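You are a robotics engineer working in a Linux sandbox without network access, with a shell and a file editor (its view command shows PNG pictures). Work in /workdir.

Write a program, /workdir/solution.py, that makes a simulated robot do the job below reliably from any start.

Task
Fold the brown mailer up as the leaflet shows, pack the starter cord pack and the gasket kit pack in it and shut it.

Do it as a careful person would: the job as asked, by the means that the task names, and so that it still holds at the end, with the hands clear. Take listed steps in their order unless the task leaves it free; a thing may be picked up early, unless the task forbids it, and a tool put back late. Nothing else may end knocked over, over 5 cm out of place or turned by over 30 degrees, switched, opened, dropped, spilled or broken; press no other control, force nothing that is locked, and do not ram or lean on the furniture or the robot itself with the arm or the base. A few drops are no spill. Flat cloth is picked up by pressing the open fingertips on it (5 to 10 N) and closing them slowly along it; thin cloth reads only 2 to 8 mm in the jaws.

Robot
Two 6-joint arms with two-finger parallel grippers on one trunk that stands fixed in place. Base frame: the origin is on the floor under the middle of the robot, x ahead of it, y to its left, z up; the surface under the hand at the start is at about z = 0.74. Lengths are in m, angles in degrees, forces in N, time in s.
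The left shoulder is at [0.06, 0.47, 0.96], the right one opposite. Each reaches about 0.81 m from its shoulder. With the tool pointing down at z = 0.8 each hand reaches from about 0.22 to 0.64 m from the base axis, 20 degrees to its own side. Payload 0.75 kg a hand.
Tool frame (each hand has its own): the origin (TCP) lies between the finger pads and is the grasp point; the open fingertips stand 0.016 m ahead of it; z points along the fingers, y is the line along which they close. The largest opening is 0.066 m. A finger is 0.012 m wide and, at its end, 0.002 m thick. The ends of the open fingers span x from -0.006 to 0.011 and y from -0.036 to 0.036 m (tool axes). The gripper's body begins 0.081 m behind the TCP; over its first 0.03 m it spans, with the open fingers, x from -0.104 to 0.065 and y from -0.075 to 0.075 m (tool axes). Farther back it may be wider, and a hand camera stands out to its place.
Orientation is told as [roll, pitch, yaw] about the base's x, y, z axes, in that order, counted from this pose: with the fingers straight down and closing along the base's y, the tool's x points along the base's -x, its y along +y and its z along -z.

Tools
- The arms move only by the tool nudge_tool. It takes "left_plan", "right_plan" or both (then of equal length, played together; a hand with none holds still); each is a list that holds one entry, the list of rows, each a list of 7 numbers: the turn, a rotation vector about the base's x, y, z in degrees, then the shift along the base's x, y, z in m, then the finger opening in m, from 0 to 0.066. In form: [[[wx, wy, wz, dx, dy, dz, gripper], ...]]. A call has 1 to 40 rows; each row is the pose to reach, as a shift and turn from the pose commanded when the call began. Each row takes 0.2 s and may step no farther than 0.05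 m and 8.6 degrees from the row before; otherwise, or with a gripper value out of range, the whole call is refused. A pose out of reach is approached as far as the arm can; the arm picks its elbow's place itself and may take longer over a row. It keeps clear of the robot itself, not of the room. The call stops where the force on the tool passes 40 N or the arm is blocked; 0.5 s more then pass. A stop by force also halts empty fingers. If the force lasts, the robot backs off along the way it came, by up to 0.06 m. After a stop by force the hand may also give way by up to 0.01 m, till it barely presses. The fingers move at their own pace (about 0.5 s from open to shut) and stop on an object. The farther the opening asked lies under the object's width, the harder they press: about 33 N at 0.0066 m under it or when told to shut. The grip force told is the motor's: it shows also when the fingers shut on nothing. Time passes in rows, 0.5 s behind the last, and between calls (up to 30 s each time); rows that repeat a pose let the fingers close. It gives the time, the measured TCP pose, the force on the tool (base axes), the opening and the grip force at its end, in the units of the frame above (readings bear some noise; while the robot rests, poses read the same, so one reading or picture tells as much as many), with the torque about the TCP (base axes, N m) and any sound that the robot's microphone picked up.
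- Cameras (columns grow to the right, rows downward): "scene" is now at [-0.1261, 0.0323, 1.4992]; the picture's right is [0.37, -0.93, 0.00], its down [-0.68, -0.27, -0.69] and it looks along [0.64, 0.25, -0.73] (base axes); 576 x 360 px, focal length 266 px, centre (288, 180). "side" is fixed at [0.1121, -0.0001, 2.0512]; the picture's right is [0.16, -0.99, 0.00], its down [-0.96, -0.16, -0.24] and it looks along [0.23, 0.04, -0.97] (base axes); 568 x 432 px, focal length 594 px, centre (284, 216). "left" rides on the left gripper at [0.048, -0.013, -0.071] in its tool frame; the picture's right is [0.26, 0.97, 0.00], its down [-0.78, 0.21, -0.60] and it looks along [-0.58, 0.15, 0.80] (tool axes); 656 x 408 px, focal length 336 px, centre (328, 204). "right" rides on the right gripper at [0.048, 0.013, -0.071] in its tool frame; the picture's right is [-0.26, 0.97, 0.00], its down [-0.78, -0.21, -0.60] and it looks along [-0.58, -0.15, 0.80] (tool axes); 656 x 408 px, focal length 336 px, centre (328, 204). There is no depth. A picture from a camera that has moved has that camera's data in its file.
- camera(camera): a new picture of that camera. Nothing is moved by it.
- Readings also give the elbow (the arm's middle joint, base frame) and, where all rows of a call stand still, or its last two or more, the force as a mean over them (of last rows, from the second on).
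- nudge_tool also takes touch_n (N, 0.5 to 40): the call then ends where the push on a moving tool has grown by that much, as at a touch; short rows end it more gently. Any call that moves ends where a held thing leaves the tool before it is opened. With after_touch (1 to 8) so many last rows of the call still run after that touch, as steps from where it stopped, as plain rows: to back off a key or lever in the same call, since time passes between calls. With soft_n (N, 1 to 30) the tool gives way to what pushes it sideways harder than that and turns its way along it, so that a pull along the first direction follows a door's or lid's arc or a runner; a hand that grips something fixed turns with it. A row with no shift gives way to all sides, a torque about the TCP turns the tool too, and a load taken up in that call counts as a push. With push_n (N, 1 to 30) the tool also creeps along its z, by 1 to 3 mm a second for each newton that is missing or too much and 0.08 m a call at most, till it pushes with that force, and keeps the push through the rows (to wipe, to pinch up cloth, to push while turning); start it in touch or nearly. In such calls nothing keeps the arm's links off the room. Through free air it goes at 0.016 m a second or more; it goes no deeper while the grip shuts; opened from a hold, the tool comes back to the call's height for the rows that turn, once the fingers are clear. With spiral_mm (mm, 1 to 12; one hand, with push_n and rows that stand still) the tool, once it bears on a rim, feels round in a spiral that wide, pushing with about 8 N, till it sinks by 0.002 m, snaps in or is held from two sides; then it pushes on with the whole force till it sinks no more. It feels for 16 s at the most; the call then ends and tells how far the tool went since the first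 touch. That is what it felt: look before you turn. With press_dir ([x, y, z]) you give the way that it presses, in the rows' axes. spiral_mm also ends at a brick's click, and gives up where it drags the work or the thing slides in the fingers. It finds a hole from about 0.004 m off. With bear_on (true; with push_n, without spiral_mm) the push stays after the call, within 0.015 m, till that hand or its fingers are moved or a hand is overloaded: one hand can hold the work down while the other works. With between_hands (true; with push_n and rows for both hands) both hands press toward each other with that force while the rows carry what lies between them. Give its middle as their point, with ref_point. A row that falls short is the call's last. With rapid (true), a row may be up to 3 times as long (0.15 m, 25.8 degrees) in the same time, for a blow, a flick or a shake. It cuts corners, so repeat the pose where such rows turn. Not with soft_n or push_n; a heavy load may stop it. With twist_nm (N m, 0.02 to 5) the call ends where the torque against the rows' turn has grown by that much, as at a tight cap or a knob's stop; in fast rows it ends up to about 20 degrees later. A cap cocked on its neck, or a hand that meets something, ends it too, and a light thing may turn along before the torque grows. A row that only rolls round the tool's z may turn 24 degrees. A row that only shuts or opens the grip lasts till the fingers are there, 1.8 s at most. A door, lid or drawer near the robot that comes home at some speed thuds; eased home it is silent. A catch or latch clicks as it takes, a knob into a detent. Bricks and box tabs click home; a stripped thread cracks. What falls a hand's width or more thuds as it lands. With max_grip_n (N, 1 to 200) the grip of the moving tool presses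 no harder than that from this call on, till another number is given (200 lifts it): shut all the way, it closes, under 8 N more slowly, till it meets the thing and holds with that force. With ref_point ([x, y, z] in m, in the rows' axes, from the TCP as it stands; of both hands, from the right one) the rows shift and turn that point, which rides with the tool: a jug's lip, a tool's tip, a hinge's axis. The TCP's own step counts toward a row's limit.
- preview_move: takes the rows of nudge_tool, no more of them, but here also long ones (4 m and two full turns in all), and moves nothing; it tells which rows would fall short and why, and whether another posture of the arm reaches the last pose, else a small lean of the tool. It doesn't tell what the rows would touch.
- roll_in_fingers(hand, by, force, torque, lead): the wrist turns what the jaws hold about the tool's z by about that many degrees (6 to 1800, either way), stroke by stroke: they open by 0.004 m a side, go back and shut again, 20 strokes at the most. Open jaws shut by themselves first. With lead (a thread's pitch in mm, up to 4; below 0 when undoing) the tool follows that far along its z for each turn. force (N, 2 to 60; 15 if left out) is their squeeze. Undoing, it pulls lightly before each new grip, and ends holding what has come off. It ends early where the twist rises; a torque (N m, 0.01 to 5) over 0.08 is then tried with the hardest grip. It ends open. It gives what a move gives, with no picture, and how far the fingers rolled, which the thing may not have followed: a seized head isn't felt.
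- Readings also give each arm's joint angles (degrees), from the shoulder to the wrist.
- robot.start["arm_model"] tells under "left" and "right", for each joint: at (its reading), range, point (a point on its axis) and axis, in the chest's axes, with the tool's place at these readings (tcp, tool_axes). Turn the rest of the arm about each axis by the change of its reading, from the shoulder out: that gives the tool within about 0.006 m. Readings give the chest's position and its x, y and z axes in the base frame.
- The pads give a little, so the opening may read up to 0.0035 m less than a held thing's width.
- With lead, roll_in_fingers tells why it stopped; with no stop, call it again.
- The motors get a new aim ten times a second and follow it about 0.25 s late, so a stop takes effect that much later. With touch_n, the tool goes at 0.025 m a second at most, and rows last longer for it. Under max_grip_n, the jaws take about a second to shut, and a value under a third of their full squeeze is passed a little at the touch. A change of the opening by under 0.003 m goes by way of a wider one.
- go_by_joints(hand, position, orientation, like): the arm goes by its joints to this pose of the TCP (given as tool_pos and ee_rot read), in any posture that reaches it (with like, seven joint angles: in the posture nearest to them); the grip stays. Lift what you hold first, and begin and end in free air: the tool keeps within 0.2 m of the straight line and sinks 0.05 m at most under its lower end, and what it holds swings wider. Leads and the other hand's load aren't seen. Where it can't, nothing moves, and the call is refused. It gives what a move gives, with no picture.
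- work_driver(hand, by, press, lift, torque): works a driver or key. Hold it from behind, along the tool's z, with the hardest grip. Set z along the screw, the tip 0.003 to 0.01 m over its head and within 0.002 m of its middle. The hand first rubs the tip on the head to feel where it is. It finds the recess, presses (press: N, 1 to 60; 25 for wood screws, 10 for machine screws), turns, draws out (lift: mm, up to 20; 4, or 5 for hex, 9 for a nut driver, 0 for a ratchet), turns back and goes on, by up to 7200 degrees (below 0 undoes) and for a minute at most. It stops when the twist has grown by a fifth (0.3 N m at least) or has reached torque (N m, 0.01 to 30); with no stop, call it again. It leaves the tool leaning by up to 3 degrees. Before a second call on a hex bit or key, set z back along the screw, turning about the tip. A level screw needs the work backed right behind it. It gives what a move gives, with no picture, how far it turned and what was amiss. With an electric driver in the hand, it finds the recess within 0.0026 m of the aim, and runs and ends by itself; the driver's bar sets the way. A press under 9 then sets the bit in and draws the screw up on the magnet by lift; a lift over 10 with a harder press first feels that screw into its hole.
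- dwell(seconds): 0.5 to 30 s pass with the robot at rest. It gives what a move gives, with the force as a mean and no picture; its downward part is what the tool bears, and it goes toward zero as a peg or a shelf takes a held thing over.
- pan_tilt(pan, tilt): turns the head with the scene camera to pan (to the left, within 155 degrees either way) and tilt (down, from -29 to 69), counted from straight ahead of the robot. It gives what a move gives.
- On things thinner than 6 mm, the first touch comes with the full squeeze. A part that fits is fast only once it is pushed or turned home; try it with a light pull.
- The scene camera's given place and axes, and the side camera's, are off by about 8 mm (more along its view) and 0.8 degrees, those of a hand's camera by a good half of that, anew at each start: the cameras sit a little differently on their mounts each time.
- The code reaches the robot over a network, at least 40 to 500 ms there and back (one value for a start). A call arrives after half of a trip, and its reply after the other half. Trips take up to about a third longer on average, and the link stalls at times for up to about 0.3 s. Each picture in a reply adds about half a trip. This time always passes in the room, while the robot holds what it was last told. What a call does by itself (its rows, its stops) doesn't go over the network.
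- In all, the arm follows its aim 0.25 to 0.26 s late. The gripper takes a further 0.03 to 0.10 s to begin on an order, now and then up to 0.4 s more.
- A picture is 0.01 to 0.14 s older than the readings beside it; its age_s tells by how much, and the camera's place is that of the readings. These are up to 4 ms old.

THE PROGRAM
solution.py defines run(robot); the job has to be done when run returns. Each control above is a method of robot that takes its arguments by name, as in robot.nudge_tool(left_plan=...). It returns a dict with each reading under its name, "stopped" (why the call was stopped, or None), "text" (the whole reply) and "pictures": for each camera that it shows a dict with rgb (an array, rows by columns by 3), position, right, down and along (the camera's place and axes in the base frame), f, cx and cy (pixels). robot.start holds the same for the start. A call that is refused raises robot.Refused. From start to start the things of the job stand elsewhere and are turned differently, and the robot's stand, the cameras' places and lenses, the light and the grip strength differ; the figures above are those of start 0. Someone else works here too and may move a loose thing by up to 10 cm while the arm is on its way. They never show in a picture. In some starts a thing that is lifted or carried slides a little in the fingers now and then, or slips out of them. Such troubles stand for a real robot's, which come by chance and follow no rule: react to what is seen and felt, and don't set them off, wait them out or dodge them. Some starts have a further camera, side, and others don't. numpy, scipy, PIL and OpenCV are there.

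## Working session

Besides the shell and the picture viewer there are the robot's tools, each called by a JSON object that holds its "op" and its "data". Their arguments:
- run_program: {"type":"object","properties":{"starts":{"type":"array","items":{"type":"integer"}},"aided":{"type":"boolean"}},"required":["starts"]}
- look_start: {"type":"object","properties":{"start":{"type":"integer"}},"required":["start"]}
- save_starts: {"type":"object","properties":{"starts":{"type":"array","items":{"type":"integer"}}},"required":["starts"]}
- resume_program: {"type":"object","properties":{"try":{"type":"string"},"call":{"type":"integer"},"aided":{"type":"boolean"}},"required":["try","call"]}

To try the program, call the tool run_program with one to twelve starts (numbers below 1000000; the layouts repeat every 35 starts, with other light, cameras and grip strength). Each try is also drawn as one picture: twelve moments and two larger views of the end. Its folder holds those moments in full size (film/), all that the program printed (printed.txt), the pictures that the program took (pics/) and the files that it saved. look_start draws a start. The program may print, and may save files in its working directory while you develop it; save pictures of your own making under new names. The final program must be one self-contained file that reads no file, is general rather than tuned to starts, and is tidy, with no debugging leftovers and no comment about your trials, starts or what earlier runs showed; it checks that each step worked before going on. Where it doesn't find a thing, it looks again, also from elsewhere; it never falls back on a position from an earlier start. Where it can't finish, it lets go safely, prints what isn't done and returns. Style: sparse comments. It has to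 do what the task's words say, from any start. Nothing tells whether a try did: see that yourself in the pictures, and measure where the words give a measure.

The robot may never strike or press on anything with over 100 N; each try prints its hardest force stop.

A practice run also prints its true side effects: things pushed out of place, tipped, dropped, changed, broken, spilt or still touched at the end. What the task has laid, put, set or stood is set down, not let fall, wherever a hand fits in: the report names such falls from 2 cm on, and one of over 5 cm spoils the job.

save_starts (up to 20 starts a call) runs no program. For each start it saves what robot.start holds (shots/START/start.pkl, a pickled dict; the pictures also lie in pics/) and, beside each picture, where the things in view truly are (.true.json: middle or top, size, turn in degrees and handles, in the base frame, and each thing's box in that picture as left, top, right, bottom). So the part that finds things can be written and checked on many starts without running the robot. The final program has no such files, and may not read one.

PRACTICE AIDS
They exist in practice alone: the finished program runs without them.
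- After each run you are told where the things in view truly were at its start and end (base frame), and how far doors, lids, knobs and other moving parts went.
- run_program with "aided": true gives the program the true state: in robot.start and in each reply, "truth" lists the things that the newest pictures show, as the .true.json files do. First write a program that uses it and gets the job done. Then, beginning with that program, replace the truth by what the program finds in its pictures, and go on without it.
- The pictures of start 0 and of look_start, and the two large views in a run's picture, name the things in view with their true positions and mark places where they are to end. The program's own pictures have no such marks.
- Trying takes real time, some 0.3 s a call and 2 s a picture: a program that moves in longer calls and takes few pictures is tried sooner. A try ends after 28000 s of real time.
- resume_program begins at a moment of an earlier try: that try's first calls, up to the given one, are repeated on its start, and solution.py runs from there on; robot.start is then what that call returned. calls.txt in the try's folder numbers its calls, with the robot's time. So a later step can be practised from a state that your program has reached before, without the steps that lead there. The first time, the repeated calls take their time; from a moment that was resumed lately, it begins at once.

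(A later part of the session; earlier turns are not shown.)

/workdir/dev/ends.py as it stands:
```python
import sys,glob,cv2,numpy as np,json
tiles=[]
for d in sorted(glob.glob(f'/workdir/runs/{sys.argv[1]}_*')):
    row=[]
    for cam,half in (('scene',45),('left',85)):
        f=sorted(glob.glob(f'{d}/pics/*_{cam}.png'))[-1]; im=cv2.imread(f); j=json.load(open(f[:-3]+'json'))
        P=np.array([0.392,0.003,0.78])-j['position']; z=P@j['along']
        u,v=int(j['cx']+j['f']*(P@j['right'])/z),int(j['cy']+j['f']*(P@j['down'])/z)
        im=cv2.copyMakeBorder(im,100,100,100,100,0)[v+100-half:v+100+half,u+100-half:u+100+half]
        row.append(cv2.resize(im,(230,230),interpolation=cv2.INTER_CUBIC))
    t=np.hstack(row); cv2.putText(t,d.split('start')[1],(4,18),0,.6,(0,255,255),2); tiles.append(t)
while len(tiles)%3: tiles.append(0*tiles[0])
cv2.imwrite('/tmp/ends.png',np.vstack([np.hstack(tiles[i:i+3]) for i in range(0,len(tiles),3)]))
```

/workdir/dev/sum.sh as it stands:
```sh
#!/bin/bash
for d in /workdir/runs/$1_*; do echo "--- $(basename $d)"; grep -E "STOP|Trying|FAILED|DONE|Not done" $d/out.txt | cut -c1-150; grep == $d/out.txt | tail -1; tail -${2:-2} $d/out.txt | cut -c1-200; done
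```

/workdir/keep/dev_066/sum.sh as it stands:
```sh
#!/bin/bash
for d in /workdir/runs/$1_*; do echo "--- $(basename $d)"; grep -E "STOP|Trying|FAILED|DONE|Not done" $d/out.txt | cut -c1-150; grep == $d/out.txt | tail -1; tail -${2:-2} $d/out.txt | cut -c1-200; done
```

{"op": "run_program", "data": {"starts": [10502,20013,20084,20117,20005,20105,20085,20046], "aided": true}}

```text
start 10502: the program ran to its end; ended at 1048 s after 533 calls; force stops 0; side effects: none; picture: runs/084_start10502/film.png
truly, at the start (base frame, m): brown mailer middle [0.338, 0.032, 0.741], turned -91.0 degrees; starter cord pack middle [0.521, 0.374, 0.749], turned -152.0 degrees; brown mailer inside top [0.342, 0.032, 0.743], turned -91.0 degrees; gasket kit pack middle [0.534, -0.236, 0.749], turned 174.0 degrees; brown mailer left wall top middle [0.342, 0.191, 0.741], turned to 0.0 degrees (shut 90.0, open 0.0); brown mailer left inner wall middle [0.343, 0.226, 0.741], turned to 0.0 degrees (shut 90.0, open 0.0); brown mailer left outer wall middle [0.341, 0.157, 0.741], turned to -0.0 degrees (shut 90.0, open 0.0); brown mailer left back ear middle [0.427, 0.145, 0.741], turned to 0.0 degrees (shut 90.0, open 0.0); brown mailer left front ear middle [0.254, 0.149, 0.741], turned to -0.0 degrees (shut 90.0, open 0.0); brown mailer left lid wing middle [0.515, 0.133, 0.741], turned to 0.0 degrees (shut 90.0, open 0.0); brown mailer back wall middle [0.426, 0.03, 0.741], turned to -0.0 degrees (shut 90.0, open 0.0); brown mailer front wall middle [0.25, 0.034, 0.741], turned to 0.0 degrees (shut 90.0, open 0.0); brown mailer lid middle [0.513, 0.028, 0.741], turned to -0.0 degrees (shut 90.0, open 0.0); brown mailer tuck flap middle [0.595, 0.026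, 0.741], turned to -0.0 degrees (shut 90.0, open 0.0); brown mailer right back ear middle [0.422, -0.085, 0.741], turned to 0.0 degrees (shut 90.0, open 0.0); brown mailer right outer wall middle [0.335, -0.093, 0.741], turned to -0.0 degrees (shut 90.0, open 0.0)
truly, at the end (base frame, m): brown mailer middle [0.393, -0.002, 0.741], turned -91.0 degrees; starter cord pack middle [0.396, 0.031, 0.752], turned 179.0 degrees; brown mailer inside top [0.397, -0.002, 0.743], turned -91.0 degrees; gasket kit pack middle [0.397, -0.035, 0.752], turned 178.0 degrees; brown mailer right wall top middle [0.391, -0.092, 0.805], turned to 80.6 degrees (shut 90.0, open 0.0); brown mailer left wall top middle [0.395, 0.088, 0.805], turned to 79.6 degrees (shut 90.0, open 0.0); brown mailer right front ear middle [0.357, -0.092, 0.773], turned to 89.5 degrees (shut 90.0, open 0.0); brown mailer left front ear middle [0.361, 0.089, 0.773], turned to 89.5 degrees (shut 90.0, open 0.0); brown mailer right outer wall middle [0.391, -0.096, 0.773], turned to 89.6 degrees (shut 90.0, open 0.0); brown mailer left outer wall middle [0.395, 0.091, 0.773], turned to 89.6 degrees (shut 90.0, open 0.0); brown mailer right lid wing middle [0.394, -0.085, 0.779], turned to 89.0 degrees (shut 90.0, open 0.0); brown mailer right inner wall middle [0.391, -0.089, 0.775], turned to 98.7 degrees (shut 90.0, open 0.0); brown mailer left lid wing middle [0.398, 0.08, 0.779], turned to 89.0 degrees (shut 90.0, open 0.0); brown mailer left inner wall middle [0.395, 0.084, 0.775], turned to 99.6 degrees (shut 90.0, open 0.0); brown mailer right back ear middle [0.423, -0.093, 0.772], turned to 89.5 degrees (shut 90.0, open 0.0); brown mailer left back ear middle [0.427, 0.087, 0.772], turned to 89.5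 degrees (shut 90.0, open 0.0)
truly, parts that move: brown mailer left wall top turns from 90 (shut) to 0 (open) degrees: 0 at the start, -1.4 to 97.4 on the way, 79.6 at the end; brown mailer left inner wall turns from 90 (shut) to 0 (open) degrees: 0 at the start, -0.1 to 112.4 on the way, 99.6 at the end; brown mailer left outer wall turns from 90 (shut) to 0 (open) degrees: -0 at the start, -0 to 90.4 on the way, 89.6 at the end; brown mailer left back ear turns from 90 (shut) to 0 (open) degrees: 0 at the start, -21.6 to 155.8 on the way, 89.5 at the end; brown mailer left front ear turns from 90 (shut) to 0 (open) degrees: -0 at the start, -25.8 to 151.9 on the way, 89.5 at the end; brown mailer left lid wing turns from 90 (shut) to 0 (open) degrees: 0 at the start, -0.2 to 98.9 on the way, 89 at the end; brown mailer back wall turns from 90 (shut) to 0 (open) degrees: -0 at the start, -0 to 145.5 on the way, 89.4 at the end; brown mailer front wall turns from 90 (shut) to 0 (open) degrees: 0 at the start, 0 to 145.1 on the way, 85.8 at the end

start 20013: the program ran to its end; ended at 1042 s after 518 calls; force stops 0; side effects: none; picture: runs/084_start20013/film.png
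truly, at the start (base frame, m): brown mailer middle [0.333, 0.07, 0.741], turned -90.0 degrees; starter cord pack middle [0.493, 0.505, 0.749], turned -25.0 degrees; brown mailer inside top [0.337, 0.07, 0.743], turned -90.0 degrees; gasket kit pack middle [0.544, -0.234, 0.749], turned 119.0 degrees; brown mailer right outer wall middle [0.332, -0.055, 0.741], turned to -0.0 degrees (shut 90.0, open 0.0); brown mailer right wall top middle [0.332, -0.09, 0.741], turned to 0.0 degrees (shut 90.0, open 0.0); brown mailer right back ear middle [0.419, -0.046, 0.741], turned to 0.0 degrees (shut 90.0, open 0.0); brown mailer right inner wall middle [0.332, -0.125, 0.741], turned to 0.0 degrees (shut 90.0, open 0.0); brown mailer right front ear middle [0.246, -0.045, 0.741], turned to -0.0 degrees (shut 90.0, open 0.0); brown mailer back wall middle [0.421, 0.069, 0.741], turned to -0.0 degrees (shut 90.0, open 0.0); brown mailer front wall middle [0.245, 0.07, 0.741], turned to 0.0 degrees (shut 90.0, open 0.0); brown mailer right lid wing middle [0.507, -0.037, 0.741], turned to 0.0 degrees (shut 90.0, open 0.0); brown mailer lid middle [0.507, 0.069, 0.741], turned to -0.0 degrees (shut 90.0, open 0.0); brown mailer left inner wall middle [0.334, 0.264, 0.741], turned to 0.0 degrees (shut 90.0, open 0.0); brown mailer left wall top middle [0.334, 0.229, 0.741], turned to 0.0 degrees (shut 90.0, open 0.0); brown mailer left outer wall middle [0.334, 0.195, 0.741], turned to -0.0 degrees (shut 90.0, open 0.0)
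truly, at the end (base frame, m): brown mailer middle [0.395, 0.0, 0.741], turned -90.0 degrees; starter cord pack middle [0.397, 0.034, 0.752], turned -180.0 degrees; brown mailer inside top [0.399, 0.0, 0.743], turned -90.0 degrees; gasket kit pack middle [0.4, -0.031, 0.752], turned 180.0 degrees; brown mailer right wall top middle [0.395, -0.09, 0.805], turned to 79.6 degrees (shut 90.0, open 0.0); brown mailer left wall top middle [0.395, 0.09, 0.805], turned to 79.5 degrees (shut 90.0, open 0.0); brown mailer right front ear middle [0.362, -0.091, 0.773], turned to 89.5 degrees (shut 90.0, open 0.0); brown mailer right outer wall middle [0.395, -0.094, 0.773], turned to 89.6 degrees (shut 90.0, open 0.0); brown mailer left front ear middle [0.361, 0.09, 0.773], turned to 89.5 degrees (shut 90.0, open 0.0); brown mailer left outer wall middle [0.395, 0.093, 0.773], turned to 89.6 degrees (shut 90.0, open 0.0); brown mailer right lid wing middle [0.398, -0.083, 0.779], turned to 89.0 degrees (shut 90.0, open 0.0); brown mailer right inner wall middle [0.395, -0.087, 0.775], turned to 99.7 degrees (shut 90.0, open 0.0); brown mailer left lid wing middle [0.398, 0.082, 0.779], turned to 89.0 degrees (shut 90.0, open 0.0); brown mailer left inner wall middle [0.395, 0.086, 0.775], turned to 99.7 degrees (shut 90.0, open 0.0); brown mailer right back ear middle [0.427, -0.09, 0.772], turned to 89.5 degrees (shut 90.0, open 0.0); brown mailer left back ear middle [0.427, 0.09, 0.772], turned to 89.5 degrees (shut 90.0, open 0.0)
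truly, parts that move: brown mailer right outer wall turns from 90 (shut) to 0 (open) degrees: -0 at the start, -0 to 90.4 on the way, 89.6 at the end; brown mailer right wall top turns from 90 (shut) to 0 (open) degrees: 0 at the start, 0 to 95.9 on the way, 79.6 at the end; brown mailer right back ear turns from 90 (shut) to 0 (open) degrees: 0 at the start, -25.2 to 154.4 on the way, 89.5 at the end; brown mailer right inner wall turns from 90 (shut) to 0 (open) degrees: 0 at the start, -0.1 to 111.4 on the way, 99.7 at the end; brown mailer right front ear turns from 90 (shut) to 0 (open) degrees: -0 at the start, -21 to 152.9 on the way, 89.5 at the end; brown mailer back wall turns from 90 (shut) to 0 (open) degrees: -0 at the start, -0 to 145.7 on the way, 89.4 at the end; brown mailer front wall turns from 90 (shut) to 0 (open) degrees: 0 at the start, 0 to 145.6 on the way, 86.1 at the end; brown mailer right lid wing turns from 90 (shut) to 0 (open) degrees: 0 at the start, 0 to 98.3 on the way, 89 at the end

start 20084: the program ran to its end; ended at 1128 s after 594 calls; force stops 1, the hardest at 40 N; side effects: none; picture: runs/084_start20084/film.png
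truly, at the start (base frame, m): brown mailer middle [0.279, 0.045, 0.741], turned -104.0 degrees; starter cord pack middle [0.445, 0.342, 0.749], turned 156.0 degrees; brown mailer inside top [0.283, 0.044, 0.743], turned -104.0 degrees; gasket kit pack middle [0.416, -0.168, 0.749], turned 0.0 degrees; brown mailer right back ear middle [0.335, -0.087, 0.741], turned to 0.0 degrees (shut 90.0, open 0.0); brown mailer right lid wing middle [0.423, -0.099, 0.741], turned to 0.0 degrees (shut 90.0, open 0.0); brown mailer right outer wall middle [0.248, -0.076, 0.741], turned to -0.0 degrees (shut 90.0, open 0.0); brown mailer back wall middle [0.364, 0.024, 0.741], turned to -0.0 degrees (shut 90.0, open 0.0); brown mailer right wall top middle [0.24, -0.11, 0.741], turned to 0.0 degrees (shut 90.0, open 0.0); brown mailer lid middle [0.448, 0.003, 0.741], turned to -0.0 degrees (shut 90.0, open 0.0); brown mailer right inner wall middle [0.232, -0.143, 0.741], turned to 0.0 degrees (shut 90.0, open 0.0); brown mailer right front ear middle [0.167, -0.045, 0.741], turned to -0.0 degrees (shut 90.0, open 0.0); brown mailer tuck flap middle [0.528, -0.017, 0.741], turned to -0.0 degrees (shut 90.0, open 0.0); brown mailer front wall middle [0.194, 0.066, 0.741], turned to 0.0 degrees (shut 90.0, open 0.0); brown mailer left back ear middle [0.391, 0.136, 0.741], turned to 0.0 degrees (shut 90.0, open 0.0); brown mailer left lid wing middle [0.474, 0.105, 0.741], turned to 0.0 degrees (shut 90.0, open 0.0)
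truly, at the end (base frame, m): brown mailer middle [0.388, -0.006, 0.741], turned -90.0 degrees; starter cord pack middle [0.392, 0.03, 0.752], turned -1.0 degrees; gasket kit pack middle [0.392, -0.036, 0.752], turned -1.0 degrees; brown mailer right wall top middle [0.387, -0.096, 0.805], turned to 80.4 degrees (shut 90.0, open 0.0); brown mailer left wall top middle [0.389, 0.084, 0.805], turned to 79.4 degrees (shut 90.0, open 0.0); brown mailer right front ear middle [0.353, -0.096, 0.773], turned to 89.5 degrees (shut 90.0, open 0.0); brown mailer right outer wall middle [0.387, -0.1, 0.773], turned to 89.6 degrees (shut 90.0, open 0.0); brown mailer right inner wall middle [0.387, -0.093, 0.775], turned to 98.8 degrees (shut 90.0, open 0.0); brown mailer left front ear middle [0.355, 0.084, 0.773], turned to 89.5 degrees (shut 90.0, open 0.0); brown mailer left outer wall middle [0.389, 0.087, 0.773], turned to 89.6 degrees (shut 90.0, open 0.0); brown mailer left lid wing middle [0.391, 0.076, 0.779], turned to 89.0 degrees (shut 90.0, open 0.0); brown mailer right back ear middle [0.419, -0.097, 0.772], turned to 89.5 degrees (shut 90.0, open 0.0); brown mailer left inner wall middle [0.389, 0.08, 0.775], turned to 99.9 degrees (shut 90.0, open 0.0); brown mailer left back ear middle [0.42, 0.084, 0.772], turned to 89.5 degrees (shut 90.0, open 0.0); brown mailer lid middle [0.389, -0.006, 0.802], turned to 92.2 degrees (shut 90.0, open 0.0); brown mailer front wall middle [0.329, -0.006, 0.773], turned to 85.7 degrees (shut 90.0, open 0.0)
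truly, parts that move: brown mailer right back ear turns from 90 (shut) to 0 (open) degrees: 0 at the start, -24.4 to 153.6 on the way, 89.5 at the end; brown mailer right lid wing turns from 90 (shut) to 0 (open) degrees: 0 at the start, 0 to 101 on the way, 89 at the end; brown mailer right outer wall turns from 90 (shut) to 0 (open) degrees: -0 at the start, -0.1 to 90.3 on the way, 89.6 at the end; brown mailer back wall turns from 90 (shut) to 0 (open) degrees: -0 at the start, -0 to 145.3 on the way, 90.2 at the end; brown mailer right wall top turns from 90 (shut) to 0 (open) degrees: 0 at the start, 0 to 94.9 on the way, 80.4 at the end; brown mailer lid turns from 90 (shut) to 0 (open) degrees: -0 at the start, -0.8 to 92.3 on the way, 92.2 at the end; brown mailer right inner wall turns from 90 (shut) to 0 (open) degrees: 0 at the start, 0 to 111.6 on the way, 98.8 at the end; brown mailer right front ear turns from 90 (shut) to 0 (open) degrees: -0 at the start, -18.1 to 153.3 on the way, 89.5 at the end

start 20117: the program ran to its end; ended at 1301 s after 560 calls; force stops 1, the hardest at 40 N; side effects: none; picture: runs/084_start20117/film.png
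truly, at the start (base frame, m): brown mailer middle [0.273, -0.027, 0.741], turned -76.0 degrees; starter cord pack middle [0.458, 0.382, 0.749], turned -180.0 degrees; brown mailer inside top [0.277, -0.026, 0.743], turned -76.0 degrees; gasket kit pack middle [0.496, -0.176, 0.749], turned -139.0 degrees; brown mailer right back ear middle [0.385, -0.118, 0.741], turned to 0.0 degrees (shut 90.0, open 0.0); brown mailer right outer wall middle [0.303, -0.149, 0.741], turned to -0.0 degrees (shut 90.0, open 0.0); brown mailer right wall top middle [0.312, -0.182, 0.741], turned to 0.0 degrees (shut 90.0, open 0.0); brown mailer back wall middle [0.359, -0.006, 0.741], turned to -0.0 degrees (shut 90.0, open 0.0); brown mailer right inner wall middle [0.32, -0.216, 0.741], turned to 0.0 degrees (shut 90.0, open 0.0); brown mailer right front ear middle [0.217, -0.16, 0.741], turned to -0.0 degrees (shut 90.0, open 0.0); brown mailer right lid wing middle [0.468, -0.087, 0.741], turned to 0.0 degrees (shut 90.0, open 0.0); brown mailer front wall middle [0.188, -0.048, 0.741], turned to 0.0 degrees (shut 90.0, open 0.0); brown mailer lid middle [0.443, 0.015, 0.741], turned to -0.0 degrees (shut 90.0, open 0.0); brown mailer left lid wing middle [0.418, 0.117, 0.741], turned to 0.0 degrees (shut 90.0, open 0.0); brown mailer left back ear middle [0.33, 0.105, 0.741], turned to 0.0 degrees (shut 90.0, open 0.0); brown mailer left inner wall middle [0.227, 0.161, 0.741], turned to 0.0 degrees (shut 90.0, open 0.0)
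truly, at the end (base frame, m): brown mailer middle [0.392, 0.004, 0.741], turned -95.0 degrees; starter cord pack middle [0.397, 0.036, 0.752], turned 176.0 degrees; brown mailer inside top [0.396, 0.004, 0.743], turned -95.0 degrees; gasket kit pack middle [0.394, -0.028, 0.752], turned -5.0 degrees; brown mailer left wall top middle [0.4, 0.094, 0.805], turned to 80.2 degrees (shut 90.0, open 0.0); brown mailer right wall top middle [0.385, -0.086, 0.805], turned to 79.2 degrees (shut 90.0, open 0.0); brown mailer left front ear middle [0.366, 0.097, 0.773], turned to 89.5 degrees (shut 90.0, open 0.0); brown mailer left outer wall middle [0.4, 0.097, 0.773], turned to 89.6 degrees (shut 90.0, open 0.0); brown mailer right outer wall middle [0.385, -0.089, 0.773], turned to 89.6 degrees (shut 90.0, open 0.0); brown mailer right front ear middle [0.351, -0.083, 0.773], turned to 89.5 degrees (shut 90.0, open 0.0); brown mailer left lid wing middle [0.402, 0.086, 0.779], turned to 89.0 degrees (shut 90.0, open 0.0); brown mailer left inner wall middle [0.399, 0.09, 0.775], turned to 99.1 degrees (shut 90.0, open 0.0); brown mailer right lid wing middle [0.389, -0.078, 0.779], turned to 89.0 degrees (shut 90.0, open 0.0); brown mailer right inner wall middle [0.385, -0.082, 0.775], turned to 100.1 degrees (shut 90.0, open 0.0); brown mailer right back ear middle [0.417, -0.088, 0.772], turned to 89.5 degrees (shut 90.0, open 0.0); brown mailer left back ear middle [0.431, 0.091, 0.772], turned to 89.5 degrees (shut 90.0, open 0.0)
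truly, parts that move: brown mailer right back ear turns from 90 (shut) to 0 (open) degrees: 0 at the start, -19.8 to 154.3 on the way, 89.5 at the end; brown mailer right outer wall turns from 90 (shut) to 0 (open) degrees: -0 at the start, -0 to 90.4 on the way, 89.6 at the end; brown mailer right wall top turns from 90 (shut) to 0 (open) degrees: 0 at the start, -0.3 to 89.9 on the way, 79.2 at the end; brown mailer back wall turns from 90 (shut) to 0 (open) degrees: -0 at the start, -0 to 144.9 on the way, 88.9 at the end; brown mailer right inner wall turns from 90 (shut) to 0 (open) degrees: 0 at the start, -0.4 to 110 on the way, 100.1 at the end; brown mailer right front ear turns from 90 (shut) to 0 (open) degrees: -0 at the start, -25.1 to 152.9 on the way, 89.5 at the end; brown mailer right lid wing turns from 90 (shut) to 0 (open) degrees: 0 at the start, 0 to 92.8 on the way, 89 at the end; brown mailer front wall turns from 90 (shut) to 0 (open) degrees: 0 at the start, 0 to 144.3 on the way, 85.6 at the end

start 20005: the program ran to its end; ended at 1153 s after 543 calls; force stops 1, the hardest at 40 N; side effects: none; picture: runs/084_start20005/film.png
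truly, at the start (base frame, m): brown mailer middle [0.335, 0.236, 0.741], turned -112.0 degrees; starter cord pack middle [0.507, 0.419, 0.749], turned -91.0 degrees; brown mailer inside top [0.338, 0.234, 0.743], turned -112.0 degrees; gasket kit pack middle [0.328, -0.175, 0.749], turned 166.0 degrees; brown mailer right inner wall middle [0.263, 0.056, 0.741], turned to 0.0 degrees (shut 90.0, open 0.0); brown mailer right wall top middle [0.275, 0.087, 0.741], turned to 0.0 degrees (shut 90.0, open 0.0); brown mailer right outer wall middle [0.288, 0.12, 0.741], turned to -0.0 degrees (shut 90.0, open 0.0); brown mailer right back ear middle [0.372, 0.097, 0.741], turned to 0.0 degrees (shut 90.0, open 0.0); brown mailer right front ear middle [0.212, 0.161, 0.741], turned to -0.0 degrees (shut 90.0, open 0.0); brown mailer left front ear middle [0.297, 0.375, 0.741], turned to -0.0 degrees (shut 90.0, open 0.0); brown mailer right lid wing middle [0.458, 0.073, 0.741], turned to 0.0 degrees (shut 90.0, open 0.0); brown mailer left outer wall middle [0.381, 0.352, 0.741], turned to -0.0 degrees (shut 90.0, open 0.0); brown mailer left wall top middle [0.394, 0.384, 0.741], turned to 0.0 degrees (shut 90.0, open 0.0); brown mailer left inner wall middle [0.406, 0.416, 0.741], turned to 0.0 degrees (shut 90.0, open 0.0); brown mailer front wall middle [0.253, 0.268, 0.741], turned to 0.0 degrees (shut 90.0, open 0.0); brown mailer back wall middle [0.416, 0.203, 0.741], turned to -0.0 degrees (shut 90.0, open 0.0)
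truly, at the end (base frame, m): brown mailer middle [0.39, 0.005, 0.741], turned -87.0 degrees; starter cord pack middle [0.391, 0.041, 0.752], turned -179.0 degrees; gasket kit pack middle [0.397, -0.027, 0.752], turned -178.0 degrees; brown mailer left wall top middle [0.386, 0.095, 0.805], turned to 79.9 degrees (shut 90.0, open 0.0); brown mailer right wall top middle [0.394, -0.085, 0.805], turned to 80.7 degrees (shut 90.0, open 0.0); brown mailer left outer wall middle [0.386, 0.098, 0.773], turned to 89.6 degrees (shut 90.0, open 0.0); brown mailer left front ear middle [0.352, 0.093, 0.774], turned to 89.5 degrees (shut 90.0, open 0.0); brown mailer left lid wing middle [0.388, 0.087, 0.779], turned to 89.0 degrees (shut 90.0, open 0.0); brown mailer left inner wall middle [0.386, 0.091, 0.775], turned to 99.4 degrees (shut 90.0, open 0.0); brown mailer left back ear middle [0.417, 0.096, 0.771], turned to 89.5 degrees (shut 90.0, open 0.0); brown mailer right front ear middle [0.359, -0.087, 0.774], turned to 89.5 degrees (shut 90.0, open 0.0); brown mailer right outer wall middle [0.394, -0.089, 0.773], turned to 89.6 degrees (shut 90.0, open 0.0); brown mailer right lid wing middle [0.395, -0.078, 0.779], turned to 89.0 degrees (shut 90.0, open 0.0); brown mailer right inner wall middle [0.394, -0.082, 0.775], turned to 98.6 degrees (shut 90.0, open 0.0); brown mailer right back ear middle [0.425, -0.084, 0.771], turned to 89.5 degrees (shut 90.0, open 0.0); brown mailer lid middle [0.391, 0.005, 0.802], turned to 91.5 degrees (shut 90.0, open 0.0)
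truly, parts that move: brown mailer right inner wall turns from 90 (shut) to 0 (open) degrees: 0 at the start, -0.2 to 111.1 on the way, 98.6 at the end; brown mailer right wall top turns from 90 (shut) to 0 (open) degrees: 0 at the start, -0.2 to 95.4 on the way, 80.7 at the end; brown mailer right outer wall turns from 90 (shut) to 0 (open) degrees: -0 at the start, -0 to 90.4 on the way, 89.6 at the end; brown mailer right back ear turns from 90 (shut) to 0 (open) degrees: 0 at the start, -26.1 to 152.9 on the way, 89.5 at the end; brown mailer right front ear turns from 90 (shut) to 0 (open) degrees: -0 at the start, -21.1 to 154.1 on the way, 89.5 at the end; brown mailer left front ear turns from 90 (shut) to 0 (open) degrees: -0 at the start, -26 to 151.9 on the way, 89.5 at the end; brown mailer right lid wing turns from 90 (shut) to 0 (open) degrees: 0 at the start, 0 to 98.9 on the way, 89 at the end; brown mailer left outer wall turns from 90 (shut) to 0 (open) degrees: -0 at the start, -0.1 to 90.4 on the way, 89.6 at the end

start 20105: the program ran to its end; ended at 1114 s after 516 calls; force stops 0; side effects: none; picture: runs/084_start20105/film.png
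truly, at the start (base frame, m): brown mailer middle [0.295, 0.172, 0.741], turned -102.0 degrees; starter cord pack middle [0.457, 0.436, 0.749], turned -151.0 degrees; brown mailer inside top [0.299, 0.171, 0.743], turned -102.0 degrees; gasket kit pack middle [0.466, -0.096, 0.749], turned 81.0 degrees; brown mailer right wall top middle [0.262, 0.015, 0.741], turned to 0.0 degrees (shut 90.0, open 0.0); brown mailer right inner wall middle [0.254, -0.018, 0.741], turned to 0.0 degrees (shut 90.0, open 0.0); brown mailer right outer wall middle [0.269, 0.049, 0.741], turned to -0.0 degrees (shut 90.0, open 0.0); brown mailer right back ear middle [0.356, 0.041, 0.741], turned to 0.0 degrees (shut 90.0, open 0.0); brown mailer right front ear middle [0.186, 0.077, 0.741], turned to -0.0 degrees (shut 90.0, open 0.0); brown mailer right lid wing middle [0.444, 0.032, 0.741], turned to 0.0 degrees (shut 90.0, open 0.0); brown mailer back wall middle [0.381, 0.153, 0.741], turned to -0.0 degrees (shut 90.0, open 0.0); brown mailer front wall middle [0.209, 0.19, 0.741], turned to 0.0 degrees (shut 90.0, open 0.0); brown mailer left inner wall middle [0.335, 0.362, 0.741], turned to 0.0 degrees (shut 90.0, open 0.0); brown mailer lid middle [0.466, 0.135, 0.741], turned to -0.0 degrees (shut 90.0, open 0.0); brown mailer left wall top middle [0.328, 0.328, 0.741], turned to 0.0 degrees (shut 90.0, open 0.0); brown mailer left outer wall middle [0.321, 0.294, 0.741], turned to -0.0 degrees (shut 90.0, open 0.0)
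truly, at the end (base frame, m): brown mailer middle [0.397, 0.006, 0.741], turned -89.0 degrees; starter cord pack middle [0.4, 0.038, 0.752], turned 180.0 degrees; brown mailer inside top [0.401, 0.006, 0.743], turned -89.0 degrees; gasket kit pack middle [0.404, -0.026, 0.752], turned -179.0 degrees; brown mailer left wall top middle [0.396, 0.096, 0.805], turned to 80.4 degrees (shut 90.0, open 0.0); brown mailer right wall top middle [0.398, -0.084, 0.805], turned to 80.2 degrees (shut 90.0, open 0.0); brown mailer left front ear middle [0.363, 0.096, 0.773], turned to 89.5 degrees (shut 90.0, open 0.0); brown mailer left outer wall middle [0.396, 0.1, 0.773], turned to 89.6 degrees (shut 90.0, open 0.0); brown mailer left lid wing middle [0.399, 0.088, 0.779], turned to 89.0 degrees (shut 90.0, open 0.0); brown mailer left inner wall middle [0.396, 0.092, 0.775], turned to 98.9 degrees (shut 90.0, open 0.0); brown mailer left back ear middle [0.428, 0.097, 0.772], turned to 89.5 degrees (shut 90.0, open 0.0); brown mailer right front ear middle [0.365, -0.084, 0.773], turned to 89.5 degrees (shut 90.0, open 0.0); brown mailer right outer wall middle [0.399, -0.087, 0.773], turned to 89.6 degrees (shut 90.0, open 0.0); brown mailer right lid wing middle [0.401, -0.076, 0.779], turned to 89.0 degrees (shut 90.0, open 0.0); brown mailer right inner wall middle [0.398, -0.08, 0.775], turned to 99.1 degrees (shut 90.0, open 0.0); brown mailer right back ear middle [0.43, -0.084, 0.772], turned to 89.5 degrees (shut 90.0, open 0.0)
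truly, parts that move: brown mailer right wall top turns from 90 (shut) to 0 (open) degrees: 0 at the start, -0.1 to 97 on the way, 80.2 at the end; brown mailer right inner wall turns from 90 (shut) to 0 (open) degrees: 0 at the start, -0.1 to 110.8 on the way, 99.1 at the end; brown mailer right outer wall turns from 90 (shut) to 0 (open) degrees: -0 at the start, -0 to 90.4 on the way, 89.6 at the end; brown mailer right back ear turns from 90 (shut) to 0 (open) degrees: 0 at the start, -25.5 to 154.1 on the way, 89.5 at the end; brown mailer right front ear turns from 90 (shut) to 0 (open) degrees: -0 at the start, -21.2 to 151.6 on the way, 89.5 at the end; brown mailer right lid wing turns from 90 (shut) to 0 (open) degrees: 0 at the start, 0 to 100.8 on the way, 89 at the end; brown mailer back wall turns from 90 (shut) to 0 (open) degrees: -0 at the start, -0 to 145.8 on the way, 89.5 at the end; brown mailer front wall turns from 90 (shut) to 0 (open) degrees: 0 at the start, 0 to 145.6 on the way, 86.4 at the end

start 20085: the program ran to its end; ended at 1193 s after 538 calls; force stops 0; side effects: none; picture: runs/084_start20085/film.png
truly, at the start (base frame, m): brown mailer middle [0.35, -0.065, 0.741], turned -80.0 degrees; starter cord pack middle [0.507, 0.343, 0.749], turned -143.0 degrees; brown mailer inside top [0.354, -0.064, 0.743], turned -80.0 degrees; gasket kit pack middle [0.516, -0.256, 0.749], turned 74.0 degrees; brown mailer right front ear middle [0.285, -0.193, 0.741], turned to -0.0 degrees (shut 90.0, open 0.0); brown mailer right outer wall middle [0.372, -0.188, 0.741], turned to -0.0 degrees (shut 90.0, open 0.0); brown mailer right wall top middle [0.378, -0.222, 0.741], turned to 0.0 degrees (shut 90.0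, open 0.0); brown mailer front wall middle [0.263, -0.08, 0.741], turned to -0.0 degrees (shut 90.0, open 0.0); brown mailer right inner wall middle [0.384, -0.256, 0.741], turned to 0.0 degrees (shut 90.0, open 0.0); brown mailer right back ear middle [0.455, -0.163, 0.741], turned to 0.0 degrees (shut 90.0, open 0.0); brown mailer left inner wall middle [0.316, 0.126, 0.741], turned to 0.0 degrees (shut 90.0, open 0.0); brown mailer left wall top middle [0.322, 0.092, 0.741], turned to 0.0 degrees (shut 90.0, open 0.0); brown mailer back wall middle [0.437, -0.049, 0.741], turned to -0.0 degrees (shut 90.0, open 0.0); brown mailer left outer wall middle [0.328, 0.058, 0.741], turned to -0.0 degrees (shut 90.0, open 0.0); brown mailer left back ear middle [0.415, 0.063, 0.741], turned to 0.0 degrees (shut 90.0, open 0.0); brown mailer left front ear middle [0.244, 0.033, 0.741], turned to -0.0 degrees (shut 90.0, open 0.0)
truly, at the end (base frame, m): brown mailer middle [0.396, 0.017, 0.741], turned -91.0 degrees; starter cord pack middle [0.4, 0.05, 0.752], turned 178.0 degrees; brown mailer inside top [0.4, 0.017, 0.743], turned -91.0 degrees; gasket kit pack middle [0.397, -0.015, 0.752], turned 179.0 degrees; brown mailer left wall top middle [0.397, 0.107, 0.805], turned to 79.6 degrees (shut 90.0, open 0.0); brown mailer right wall top middle [0.394, -0.073, 0.805], turned to 80.1 degrees (shut 90.0, open 0.0); brown mailer left front ear middle [0.364, 0.108, 0.773], turned to 89.5 degrees (shut 90.0, open 0.0); brown mailer left outer wall middle [0.397, 0.11, 0.773], turned to 89.6 degrees (shut 90.0, open 0.0); brown mailer left lid wing middle [0.4, 0.099, 0.779], turned to 89.0 degrees (shut 90.0, open 0.0); brown mailer left inner wall middle [0.397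, 0.103, 0.775], turned to 99.6 degrees (shut 90.0, open 0.0); brown mailer left back ear middle [0.429, 0.106, 0.772], turned to 89.5 degrees (shut 90.0, open 0.0); brown mailer right front ear middle [0.361, -0.073, 0.773], turned to 89.5 degrees (shut 90.0, open 0.0); brown mailer right outer wall middle [0.394, -0.077, 0.773], turned to 89.6 degrees (shut 90.0, open 0.0); brown mailer right lid wing middle [0.397, -0.066, 0.779], turned to 89.0 degrees (shut 90.0, open 0.0); brown mailer right inner wall middle [0.394, -0.07, 0.775], turned to 99.2 degrees (shut 90.0, open 0.0); brown mailer right back ear middle [0.426, -0.074, 0.772], turned to 89.5 degrees (shut 90.0, open 0.0)
truly, parts that move: brown mailer right front ear turns from 90 (shut) to 0 (open) degrees: -0 at the start, -25.3 to 151.6 on the way, 89.5 at the end; brown mailer right outer wall turns from 90 (shut) to 0 (open) degrees: -0 at the start, -0 to 90.4 on the way, 89.6 at the end; brown mailer right wall top turns from 90 (shut) to 0 (open) degrees: 0 at the start, 0 to 94.7 on the way, 80.1 at the end; brown mailer front wall turns from 90 (shut) to 0 (open) degrees: -0 at the start, -0 to 145.1 on the way, 86.1 at the end; brown mailer right inner wall turns from 90 (shut) to 0 (open) degrees: 0 at the start, -0.1 to 108.7 on the way, 99.2 at the end; brown mailer right back ear turns from 90 (shut) to 0 (open) degrees: 0 at the start, -19.4 to 153.1 on the way, 89.5 at the end; brown mailer left inner wall turns from 90 (shut) to 0 (open) degrees: 0 at the start, 0 to 110 on the way, 99.6 at the end; brown mailer left wall top turns from 90 (shut) to 0 (open) degrees: 0 at the start, 0 to 95.6 on the way, 79.6 at the end

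start 20046: the program ran to its end; ended at 1037 s after 535 calls; force stops 1, the hardest at 40 N; side effects: none; picture: runs/084_start20046/film.png
truly, at the start (base frame, m): brown mailer middle [0.355, 0.064, 0.741], turned -57.0 degrees; starter cord pack middle [0.414, 0.405, 0.749], turned -93.0 degrees; brown mailer inside top [0.358, 0.067, 0.743], turned -57.0 degrees; gasket kit pack middle [0.484, -0.224, 0.749], turned 150.0 degrees; brown mailer left lid wing middle [0.444, 0.248, 0.741], turned to 0.0 degrees (shut 90.0, open 0.0); brown mailer front wall middle [0.281, 0.017, 0.741], turned to 0.0 degrees (shut 90.0, open 0.0); brown mailer left back ear middle [0.365, 0.208, 0.741], turned to 0.0 degrees (shut 90.0, open 0.0); brown mailer right front ear middle [0.345, -0.079, 0.741], turned to -0.0 degrees (shut 90.0, open 0.0); brown mailer lid middle [0.501, 0.16, 0.741], turned to -0.0 degrees (shut 90.0, open 0.0); brown mailer right outer wall middle [0.423, -0.04, 0.741], turned to -0.0 degrees (shut 90.0, open 0.0); brown mailer tuck flap middle [0.571, 0.205, 0.741], turned to -0.0 degrees (shut 90.0, open 0.0); brown mailer right wall top middle [0.442, -0.07, 0.741], turned to 0.0 degrees (shut 90.0, open 0.0); brown mailer left inner wall middle [0.249, 0.227, 0.741], turned to 0.0 degrees (shut 90.0, open 0.0); brown mailer left wall top middle [0.268, 0.199, 0.741], turned to 0.0 degrees (shut 90.0, open 0.0); brown mailer left front ear middle [0.22, 0.114, 0.741], turned to -0.0 degrees (shut 90.0, open 0.0); brown mailer left outer wall middle [0.287, 0.169, 0.741], turned to -0.0 degrees (shut 90.0, open 0.0)
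truly, at the end (base frame, m): brown mailer middle [0.385, -0.001, 0.741], turned -91.0 degrees; starter cord pack middle [0.384, 0.032, 0.752], turned 179.0 degrees; brown mailer inside top [0.389, -0.001, 0.743], turned -91.0 degrees; gasket kit pack middle [0.389, -0.032, 0.752], turned 178.0 degrees; brown mailer right wall top middle [0.382, -0.091, 0.805], turned to 79.6 degrees (shut 90.0, open 0.0); brown mailer left wall top middle [0.387, 0.089, 0.805], turned to 79.9 degrees (shut 90.0, open 0.0); brown mailer right outer wall middle [0.382, -0.094, 0.773], turned to 89.6 degrees (shut 90.0, open 0.0); brown mailer right front ear middle [0.349, -0.09, 0.773], turned to 89.5 degrees (shut 90.0, open 0.0); brown mailer right lid wing middle [0.386, -0.083, 0.779], turned to 89.1 degrees (shut 90.0, open 0.0); brown mailer left front ear middle [0.354, 0.09, 0.773], turned to 89.5 degrees (shut 90.0, open 0.0); brown mailer right inner wall middle [0.383, -0.087, 0.775], turned to 99.6 degrees (shut 90.0, open 0.0); brown mailer left outer wall middle [0.387, 0.093, 0.773], turned to 89.6 degrees (shut 90.0, open 0.0); brown mailer left lid wing middle [0.39, 0.081, 0.779], turned to 89.0 degrees (shut 90.0, open 0.0); brown mailer left inner wall middle [0.387, 0.085, 0.775], turned to 99.4 degrees (shut 90.0, open 0.0); brown mailer right back ear middle [0.414, -0.092, 0.772], turned to 89.5 degrees (shut 90.0, open 0.0); brown mailer left back ear middle [0.419, 0.088, 0.772], turned to 89.5 degrees (shut 90.0, open 0.0)
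truly, parts that move: brown mailer left lid wing turns from 90 (shut) to 0 (open) degrees: 0 at the start, 0 to 96.8 on the way, 89 at the end; brown mailer front wall turns from 90 (shut) to 0 (open) degrees: 0 at the start, 0 to 145.3 on the way, 86.2 at the end; brown mailer left back ear turns from 90 (shut) to 0 (open) degrees: 0 at the start, -25.7 to 154.9 on the way, 89.5 at the end; brown mailer right front ear turns from 90 (shut) to 0 (open) degrees: -0 at the start, -25.6 to 151.7 on the way, 89.5 at the end; brown mailer lid turns from 90 (shut) to 0 (open) degrees: -0 at the start, -1.1 to 93.6 on the way, 93.5 at the end; brown mailer right outer wall turns from 90 (shut) to 0 (open) degrees: -0 at the start, -0 to 90.3 on the way, 89.6 at the end; brown mailer tuck flap turns from 90 (shut) to 0 (open) degrees: -0 at the start, -0.5 to 103.9 on the way, 85.7 at the end; brown mailer right wall top turns from 90 (shut) to 0 (open) degrees: 0 at the start, -0.1 to 97.5 on the way, 79.6 at the end
```

```bash
cd /workdir/dev; ls ../runs | sed 's/_.*//' | uniq -c | tail -8; ./sum.sh 084 1; for d in ../runs/084_*; do echo $(basename $d); grep -E "blank|moved|calibrated" $d/out.txt | cut -c1-90; echo ERRs $(grep -c ERR $d/out.txt) minshare $(grep OBS $d/out.txt | awk '{print $5}' | sort -n | head -3 | tr '\n' ' '); done; python3 ends.py 084
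```

```text
      1 070
     10 071
     11 072
     12 073
     12 074
     12 075
     11 076
      8 084
--- 084_start10502
#393 STOP stopped in row 17 (right hand): the held thing left the tool; the commanded pose is now the measured one
DONE 1047.2
== #480 11 shut the lid t=958
DONE 1047.2
--- 084_start20005
Trying again: the fingers missed the pack
#408 STOP stopped in row 20 (right hand): the force on the tool passed its limit at 40 N (the readings are from after th
DONE 1151.3
== #495 11 shut the lid t=1054
DONE 1151.3
--- 084_start20013
DONE 1041.4
== #468 11 shut the lid t=950
DONE 1041.4
--- 084_start20046
#381 STOP stopped in row 20 (right hand): the force on the tool passed its limit at 40 N (the readings are from after th
DONE 1036.3
== #487 11 shut the lid t=946
DONE 1036.3
--- 084_start20084
#459 STOP stopped in row 20 (right hand): the force on the tool passed its limit at 40 N (the readings are from after th
DONE 1127.8
== #546 11 shut the lid t=1038
DONE 1127.8
--- 084_start20085
#346 STOP stopped in row 19 (left hand): the held thing left the tool; the commanded pose is now the measured one
#401 STOP stopped in row 19 (right hand): the held thing left the tool; the commanded pose is now the measured one
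DONE 1191.2
== #488 11 shut the lid t=1085
DONE 1191.2
--- 084_start20105
#326 STOP stopped in row 20 (left hand): the held thing left the tool; the commanded pose is now the measured one
#381 STOP stopped in row 19 (right hand): the held thing left the tool; the commanded pose is now the measured one
DONE 1112.9
== #468 11 shut the lid t=1013
DONE 1112.9
--- 084_start20117
Trying again: the mailer doesn't look as expected
#349 STOP stopped in row 17 (left hand): the held thing left the tool; the commanded pose is now the measured one
#404 STOP stopped in row 20 (right hand): the force on the tool passed its limit at 40 N (the readings are from after th
Trying again: the fingers missed the pack
DONE 1298.2
== #511 11 shut the lid t=1184
DONE 1298.2
084_start10502
blank 0.2324485331773758 [0.328 0.016 0.   ]
blank 0.19266124069690704 [ 0.296 -0.112 12.   ]
blank 0.3022395968437195 [0.328 0.016 0.   ]
#78 moved 0.0002 0.02 l tip (22,280,289) push (2,-2,-8) F2 g66 box(10,16,-1)  
#78 calibrated 13/18 [2.2 2.7] l tip (5,262,289) push (0,0,0) F2 g66 box(-2,-6,-0)  
#393 REFUSED go_by_joints it found no way there; nothing moved
#393 REFUSED go_by_joints it found no way there; nothing moved
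#393 REFUSED go_by_joints it found no way there; nothing moved
#394 REFUSED go_by_joints it found no way there; nothing moved
#395 REFUSED go_by_joints it found no way there; nothing moved
ERRs 8 minshare 0.25 0.54 0.57
084_start20005
blank 0.3477284610271454 [  0.36    0.208 -24.   ]
#64 moved 0.0027 0.40 l tip (-45,76,288) push (1,-1,-7) F2 g66 box(-34,15,2)  
#64 calibrated 15/16 [2.  2.4] l tip (-6,56,288) push (0,0,0) F2 g66 box(-5,-2,0)  
ERRs 6 minshare 0.72 0.74 0.76
084_start20013
blank 0.232096865773201 [  0.408   0.192 -54.   ]
blank 0.5825513005256653 [0.344 0.064 0.   ]
#70 moved 0.0006 0.02 l tip (6,231,285) push (0,-0,-3) F1 g66 box(-11,6,0)  
#70 calibrated 15/18 [1.8 2.1] l tip (15,226,283) push (0,0,0) F1 g66 box(4,0,0)  
#470 REFUSED go_by_joints it found no way there; nothing moved
ERRs 6 minshare 0.54 0.64 0.66
084_start20046
blank 0.5842061042785645 [ 0.344  0.064 36.   ]
#70 moved 0.0000 0.00 l tip (140,184,286) push (1,-1,-4) F1 g66 box(9,-6,-3)  
#70 calibrated 18/18 [1.6 2.1 3.1] l tip (122,196,285) push (0,0,0) F1 g66 box(-5,1,-0)  
ERRs 4 minshare 0.75 0.76 0.76
084_start20084
blank 0.24364173412322998 [  0.28    0.048 -12.   ]
blank 0.5604393482208252 [  0.264   0.032 -18.   ]
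#67 moved 0.0177 0.02 l tip (-1,278,285) push (2,-1,-4) F3 g66 box(10,17,4)  
#72 blank 0.32 l tip (-1,278,285) push (2,-1,-4) F1 g66 box(10,17,4)  
#130 moved 0.0002 0.04 l tip (17,257,285) push (1,-0,-3) F1 g66 box(-0,-3,-2)  
#130 calibrated 17/18 [1.6 1.7 3.4] l tip (9,262,281) push (0,0,0) F1 g66 box(-2,-4,-0)  
ERRs 2 minshare 0.61 0.66 0.69
084_start20085
blank 0.4082048833370209 [ 0.328 -0.064 12.   ]
#64 REFUSED go_by_joints it found no way there; nothing moved
#70 moved 0.0002 0.01 l tip (96,348,278) push (-0,1,5) F1 g66 box(21,-6,-2)  
#70 calibrated 18/18 [1.4 1.8 3.9] l tip (60,350,278) push (0,0,0) F1 g66 box(4,4,0)  
#401 REFUSED go_by_joints it found no way there; nothing moved
ERRs 4 minshare 0.62 0.69 0.71
084_start20105
blank 0.5284118056297302 [  0.28    0.144 -12.   ]
#68 moved 0.0000 0.01 l tip (36,162,291) push (3,-1,-11) F2 g66 box(9,31,0)  
#68 calibrated 18/18 [2.1 2.5 4.1] l tip (27,131,291) push (0,0,0) F2 g66 box(-1,1,0)  
ERRs 2 minshare 0.78 0.81 0.81
084_start20117
blank 0.2628398835659027 [ 0.28  -0.016 12.   ]
blank 0.18675148487091064 [ 0.248 -0.032 12.   ]
blank 0.3047489821910858 [ 0.28  -0.016 12.   ]
#76 moved 0.0003 0.08 l tip (134,291,288) push (0,-2,-6) F2 g66 box(-9,-9,2)  
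#76 calibrated 18/18 [1.8 2.2 2.6] l tip (154,297,283) push (0,0,0) F2 g66 box(-4,-3,-0)  
ERRs 5 minshare 0.42 0.52 0.55
```

```bash
cd /workdir/dev; for s in 20005 20117; do echo == $s; grep -B9 -A12 "missed the pack" ../runs/084_start$s/out.txt | cut -c1-170; done; echo; grep -B4 -A6 "doesn't look" ../runs/084_start20117/out.txt | cut -c1-200; grep -E "ERR|0\.25" ../runs/084_start10502/out.txt | cut -c1-200
```

```text
== 20005
== #64 1 find the packs t=126
#68 OBS search:find_packs (341,238,-23) 0.74  front fearL outerL 
   pack 1 (516,418,-91) 
#72 OBS search:find_packs (341,238,-23) 0.76  front fearL 
   pack -1 (329,-174,-15) 
== #72 2 raise the front wall t=137
#72 room 0.007 r tip (209,-484,291) push (0,1,-4) F5 g66 box(1,-2,0)  
#77 OBS pick:park (341,237,-22) 0.87  
#79 gripped r tip (150,-380,18) push (0,3,-14) F26 g0 box(0,-1,0)  
Trying again: the fingers missed the pack
#87 OBS review:until (341,238,-23) 0.79  front fearL 
   pack -1 (318,-203,-13) 
#87 room 0.007 r tip (208,-486,284) push (0,-0,3) F9 g66 box(1,-2,0)  
#92 OBS pick:park (341,237,-22) 0.87  
#94 gripped r tip (148,-416,7) push (-0,-0,2) F5 g48 box(0,-1,0)  
#97 down r tip (374,-423,9) push (0,1,-1) F5 g48 box(0,-1,0)  
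#105 OBS review:until (341,238,-23) 0.82  
#111 OBS confirm:drag (340,236,-22) 0.84  
#123 OBS review:until (348,0,-37) 0.80  
#129 OBS confirm:drag (348,1,-37) 0.76  
#141 OBS review:until (342,-14,-35) 0.79  
#146 OBS confirm:hold (341,-14,-35) 0.77  
== 20117
#407 squeezed r tip (-6,-97,24) push (-2,1,1) F12 g8 box(0,-3,-1) innerR=110 topR=70 
#409 pushed r tip (-5,-97,17) push (0,3,-7) F13 g9 box(0,-3,-1) innerR=101 topR=80 clickclick
#411 off r tip (-31,-105,99) push (-2,-2,3) F8 g35 box(0,-3,-1)  
#416 OBS review:until (393,10,-1) 0.76 outerR=87 topR=79 innerR=99  ERR(0.2,4.3,-0.7)
== #416 8 pack the starter cord t=1015
#423 OBS search:ready (392,7,-1) 0.82  
#423 room 0.008 l tip (-45,295,279) push (0,-1,-1) F7 g66 box(1,-2,0)  
#428 OBS pick:pack (393,9,-1) 0.80   ERR(-0.2,3.7,-0.3)
#430 gripped l tip (58,377,8) push (-0,1,0) F9 g0 box(0,-4,0)  
Trying again: the fingers missed the pack
#438 OBS review:until (392,7,-1) 0.81  
   pack 1 (512,344,1) 
#442 OBS search:ready (392,6,-1) 0.81  
#442 room 0.008 l tip (-45,295,278) push (-0,-0,-0) F8 g66 box(1,-2,0)  
#447 OBS pick:pack (392,9,-1) 0.78   ERR(-0.6,3.9,-0.2)
#449 gripped l tip (112,335,9) push (0,0,-0) F11 g50 box(1,-4,0)  
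#455 OBS pack:<lambda> (393,7,-1) 0.78  
#455 held 0.95 0.0028 0.5 l tip (4,169,30) push (-0,-1,0) F10 g50 box(0,-2,0)  
#457 down l tip (4,32,15) push (1,-1,-1) F4 g50 box(0,-2,0)  
#465 OBS review:until (388,12,-3) 0.80  
== #465 9 pack the gasket kit t=1096
#469 OBS search:ready (388,12,-3) 0.80  

#138 OBS wall:action (331,22,36) 0.71  
#141 pushed r tip (-83,-142,-1) push (-0,8,-3) F24 g66 box(-1,-1,-1)  
#142 lifted r tip (-83,-121,42) push (1,4,-6) F8 g66 box(-0,0,-1) fearR=54 
#146 OBS wall:action (329,23,36) 0.42 fearR=24 bearR outerR wingR 
Trying again: the mailer doesn't look as expected
#153 OBS review:until (330,25,36) 0.68 front=-1 fearR=25 
#156 gripped r tip (-88,-106,21) push (-1,-0,1) F13 g2 box(-1,-1,-0) fearR=50 front=2 
#161 front r tip (-28,-121,33) push (-1,1,-4) F20 g3 box(11,-10,-1) t3 back=3 fearL=-8 fearR=-24 front=142 
#163 return r tip (-50,-122,33) push (0,-0,1) F14 g2 box(13,-13,-6) t2 back=1 fearR=-6 front=106 
#165 off r tip (-46,-168,71) push (-0,-0,0) F7 g40 box(13,-13,-6) fearR=-5 front=86 
#171 OBS review:until (346,22,30) 0.78 front=88 fearR=-4 
#193 OBS review:until (398,11,-6) 0.25 back=89 bearR=1 wingR=-3 front tuck fearL fearR bearL outerL outerR wingL  ERR(24.6,10.9,-9.5)
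#218 OBS confirm:hold (396,-1,0) 0.71   ERR(-0.6,2.5,-0.0)
   pack 1 (536,387,25) ERR(522,380,-152)
   pack 1 (535,387,24) ERR(522,380,-152)
#404 OBS review:until (394,7,1) 0.76 outerR=87 topR=79 innerR=99  ERR(-0.0,3.6,-0.4)
#417 OBS pick:pack (393,6,1) 0.77   ERR(-0.7,2.7,-0.1)
#509 OBS confirm:shut (395,7,-1) 0.78   ERR(0.5,2.5,0.2)
#528 OBS review:until (394,5,-1) 0.68 lid=93 wingL=80 wingR=89 back outerL  ERR:wingL=89
```

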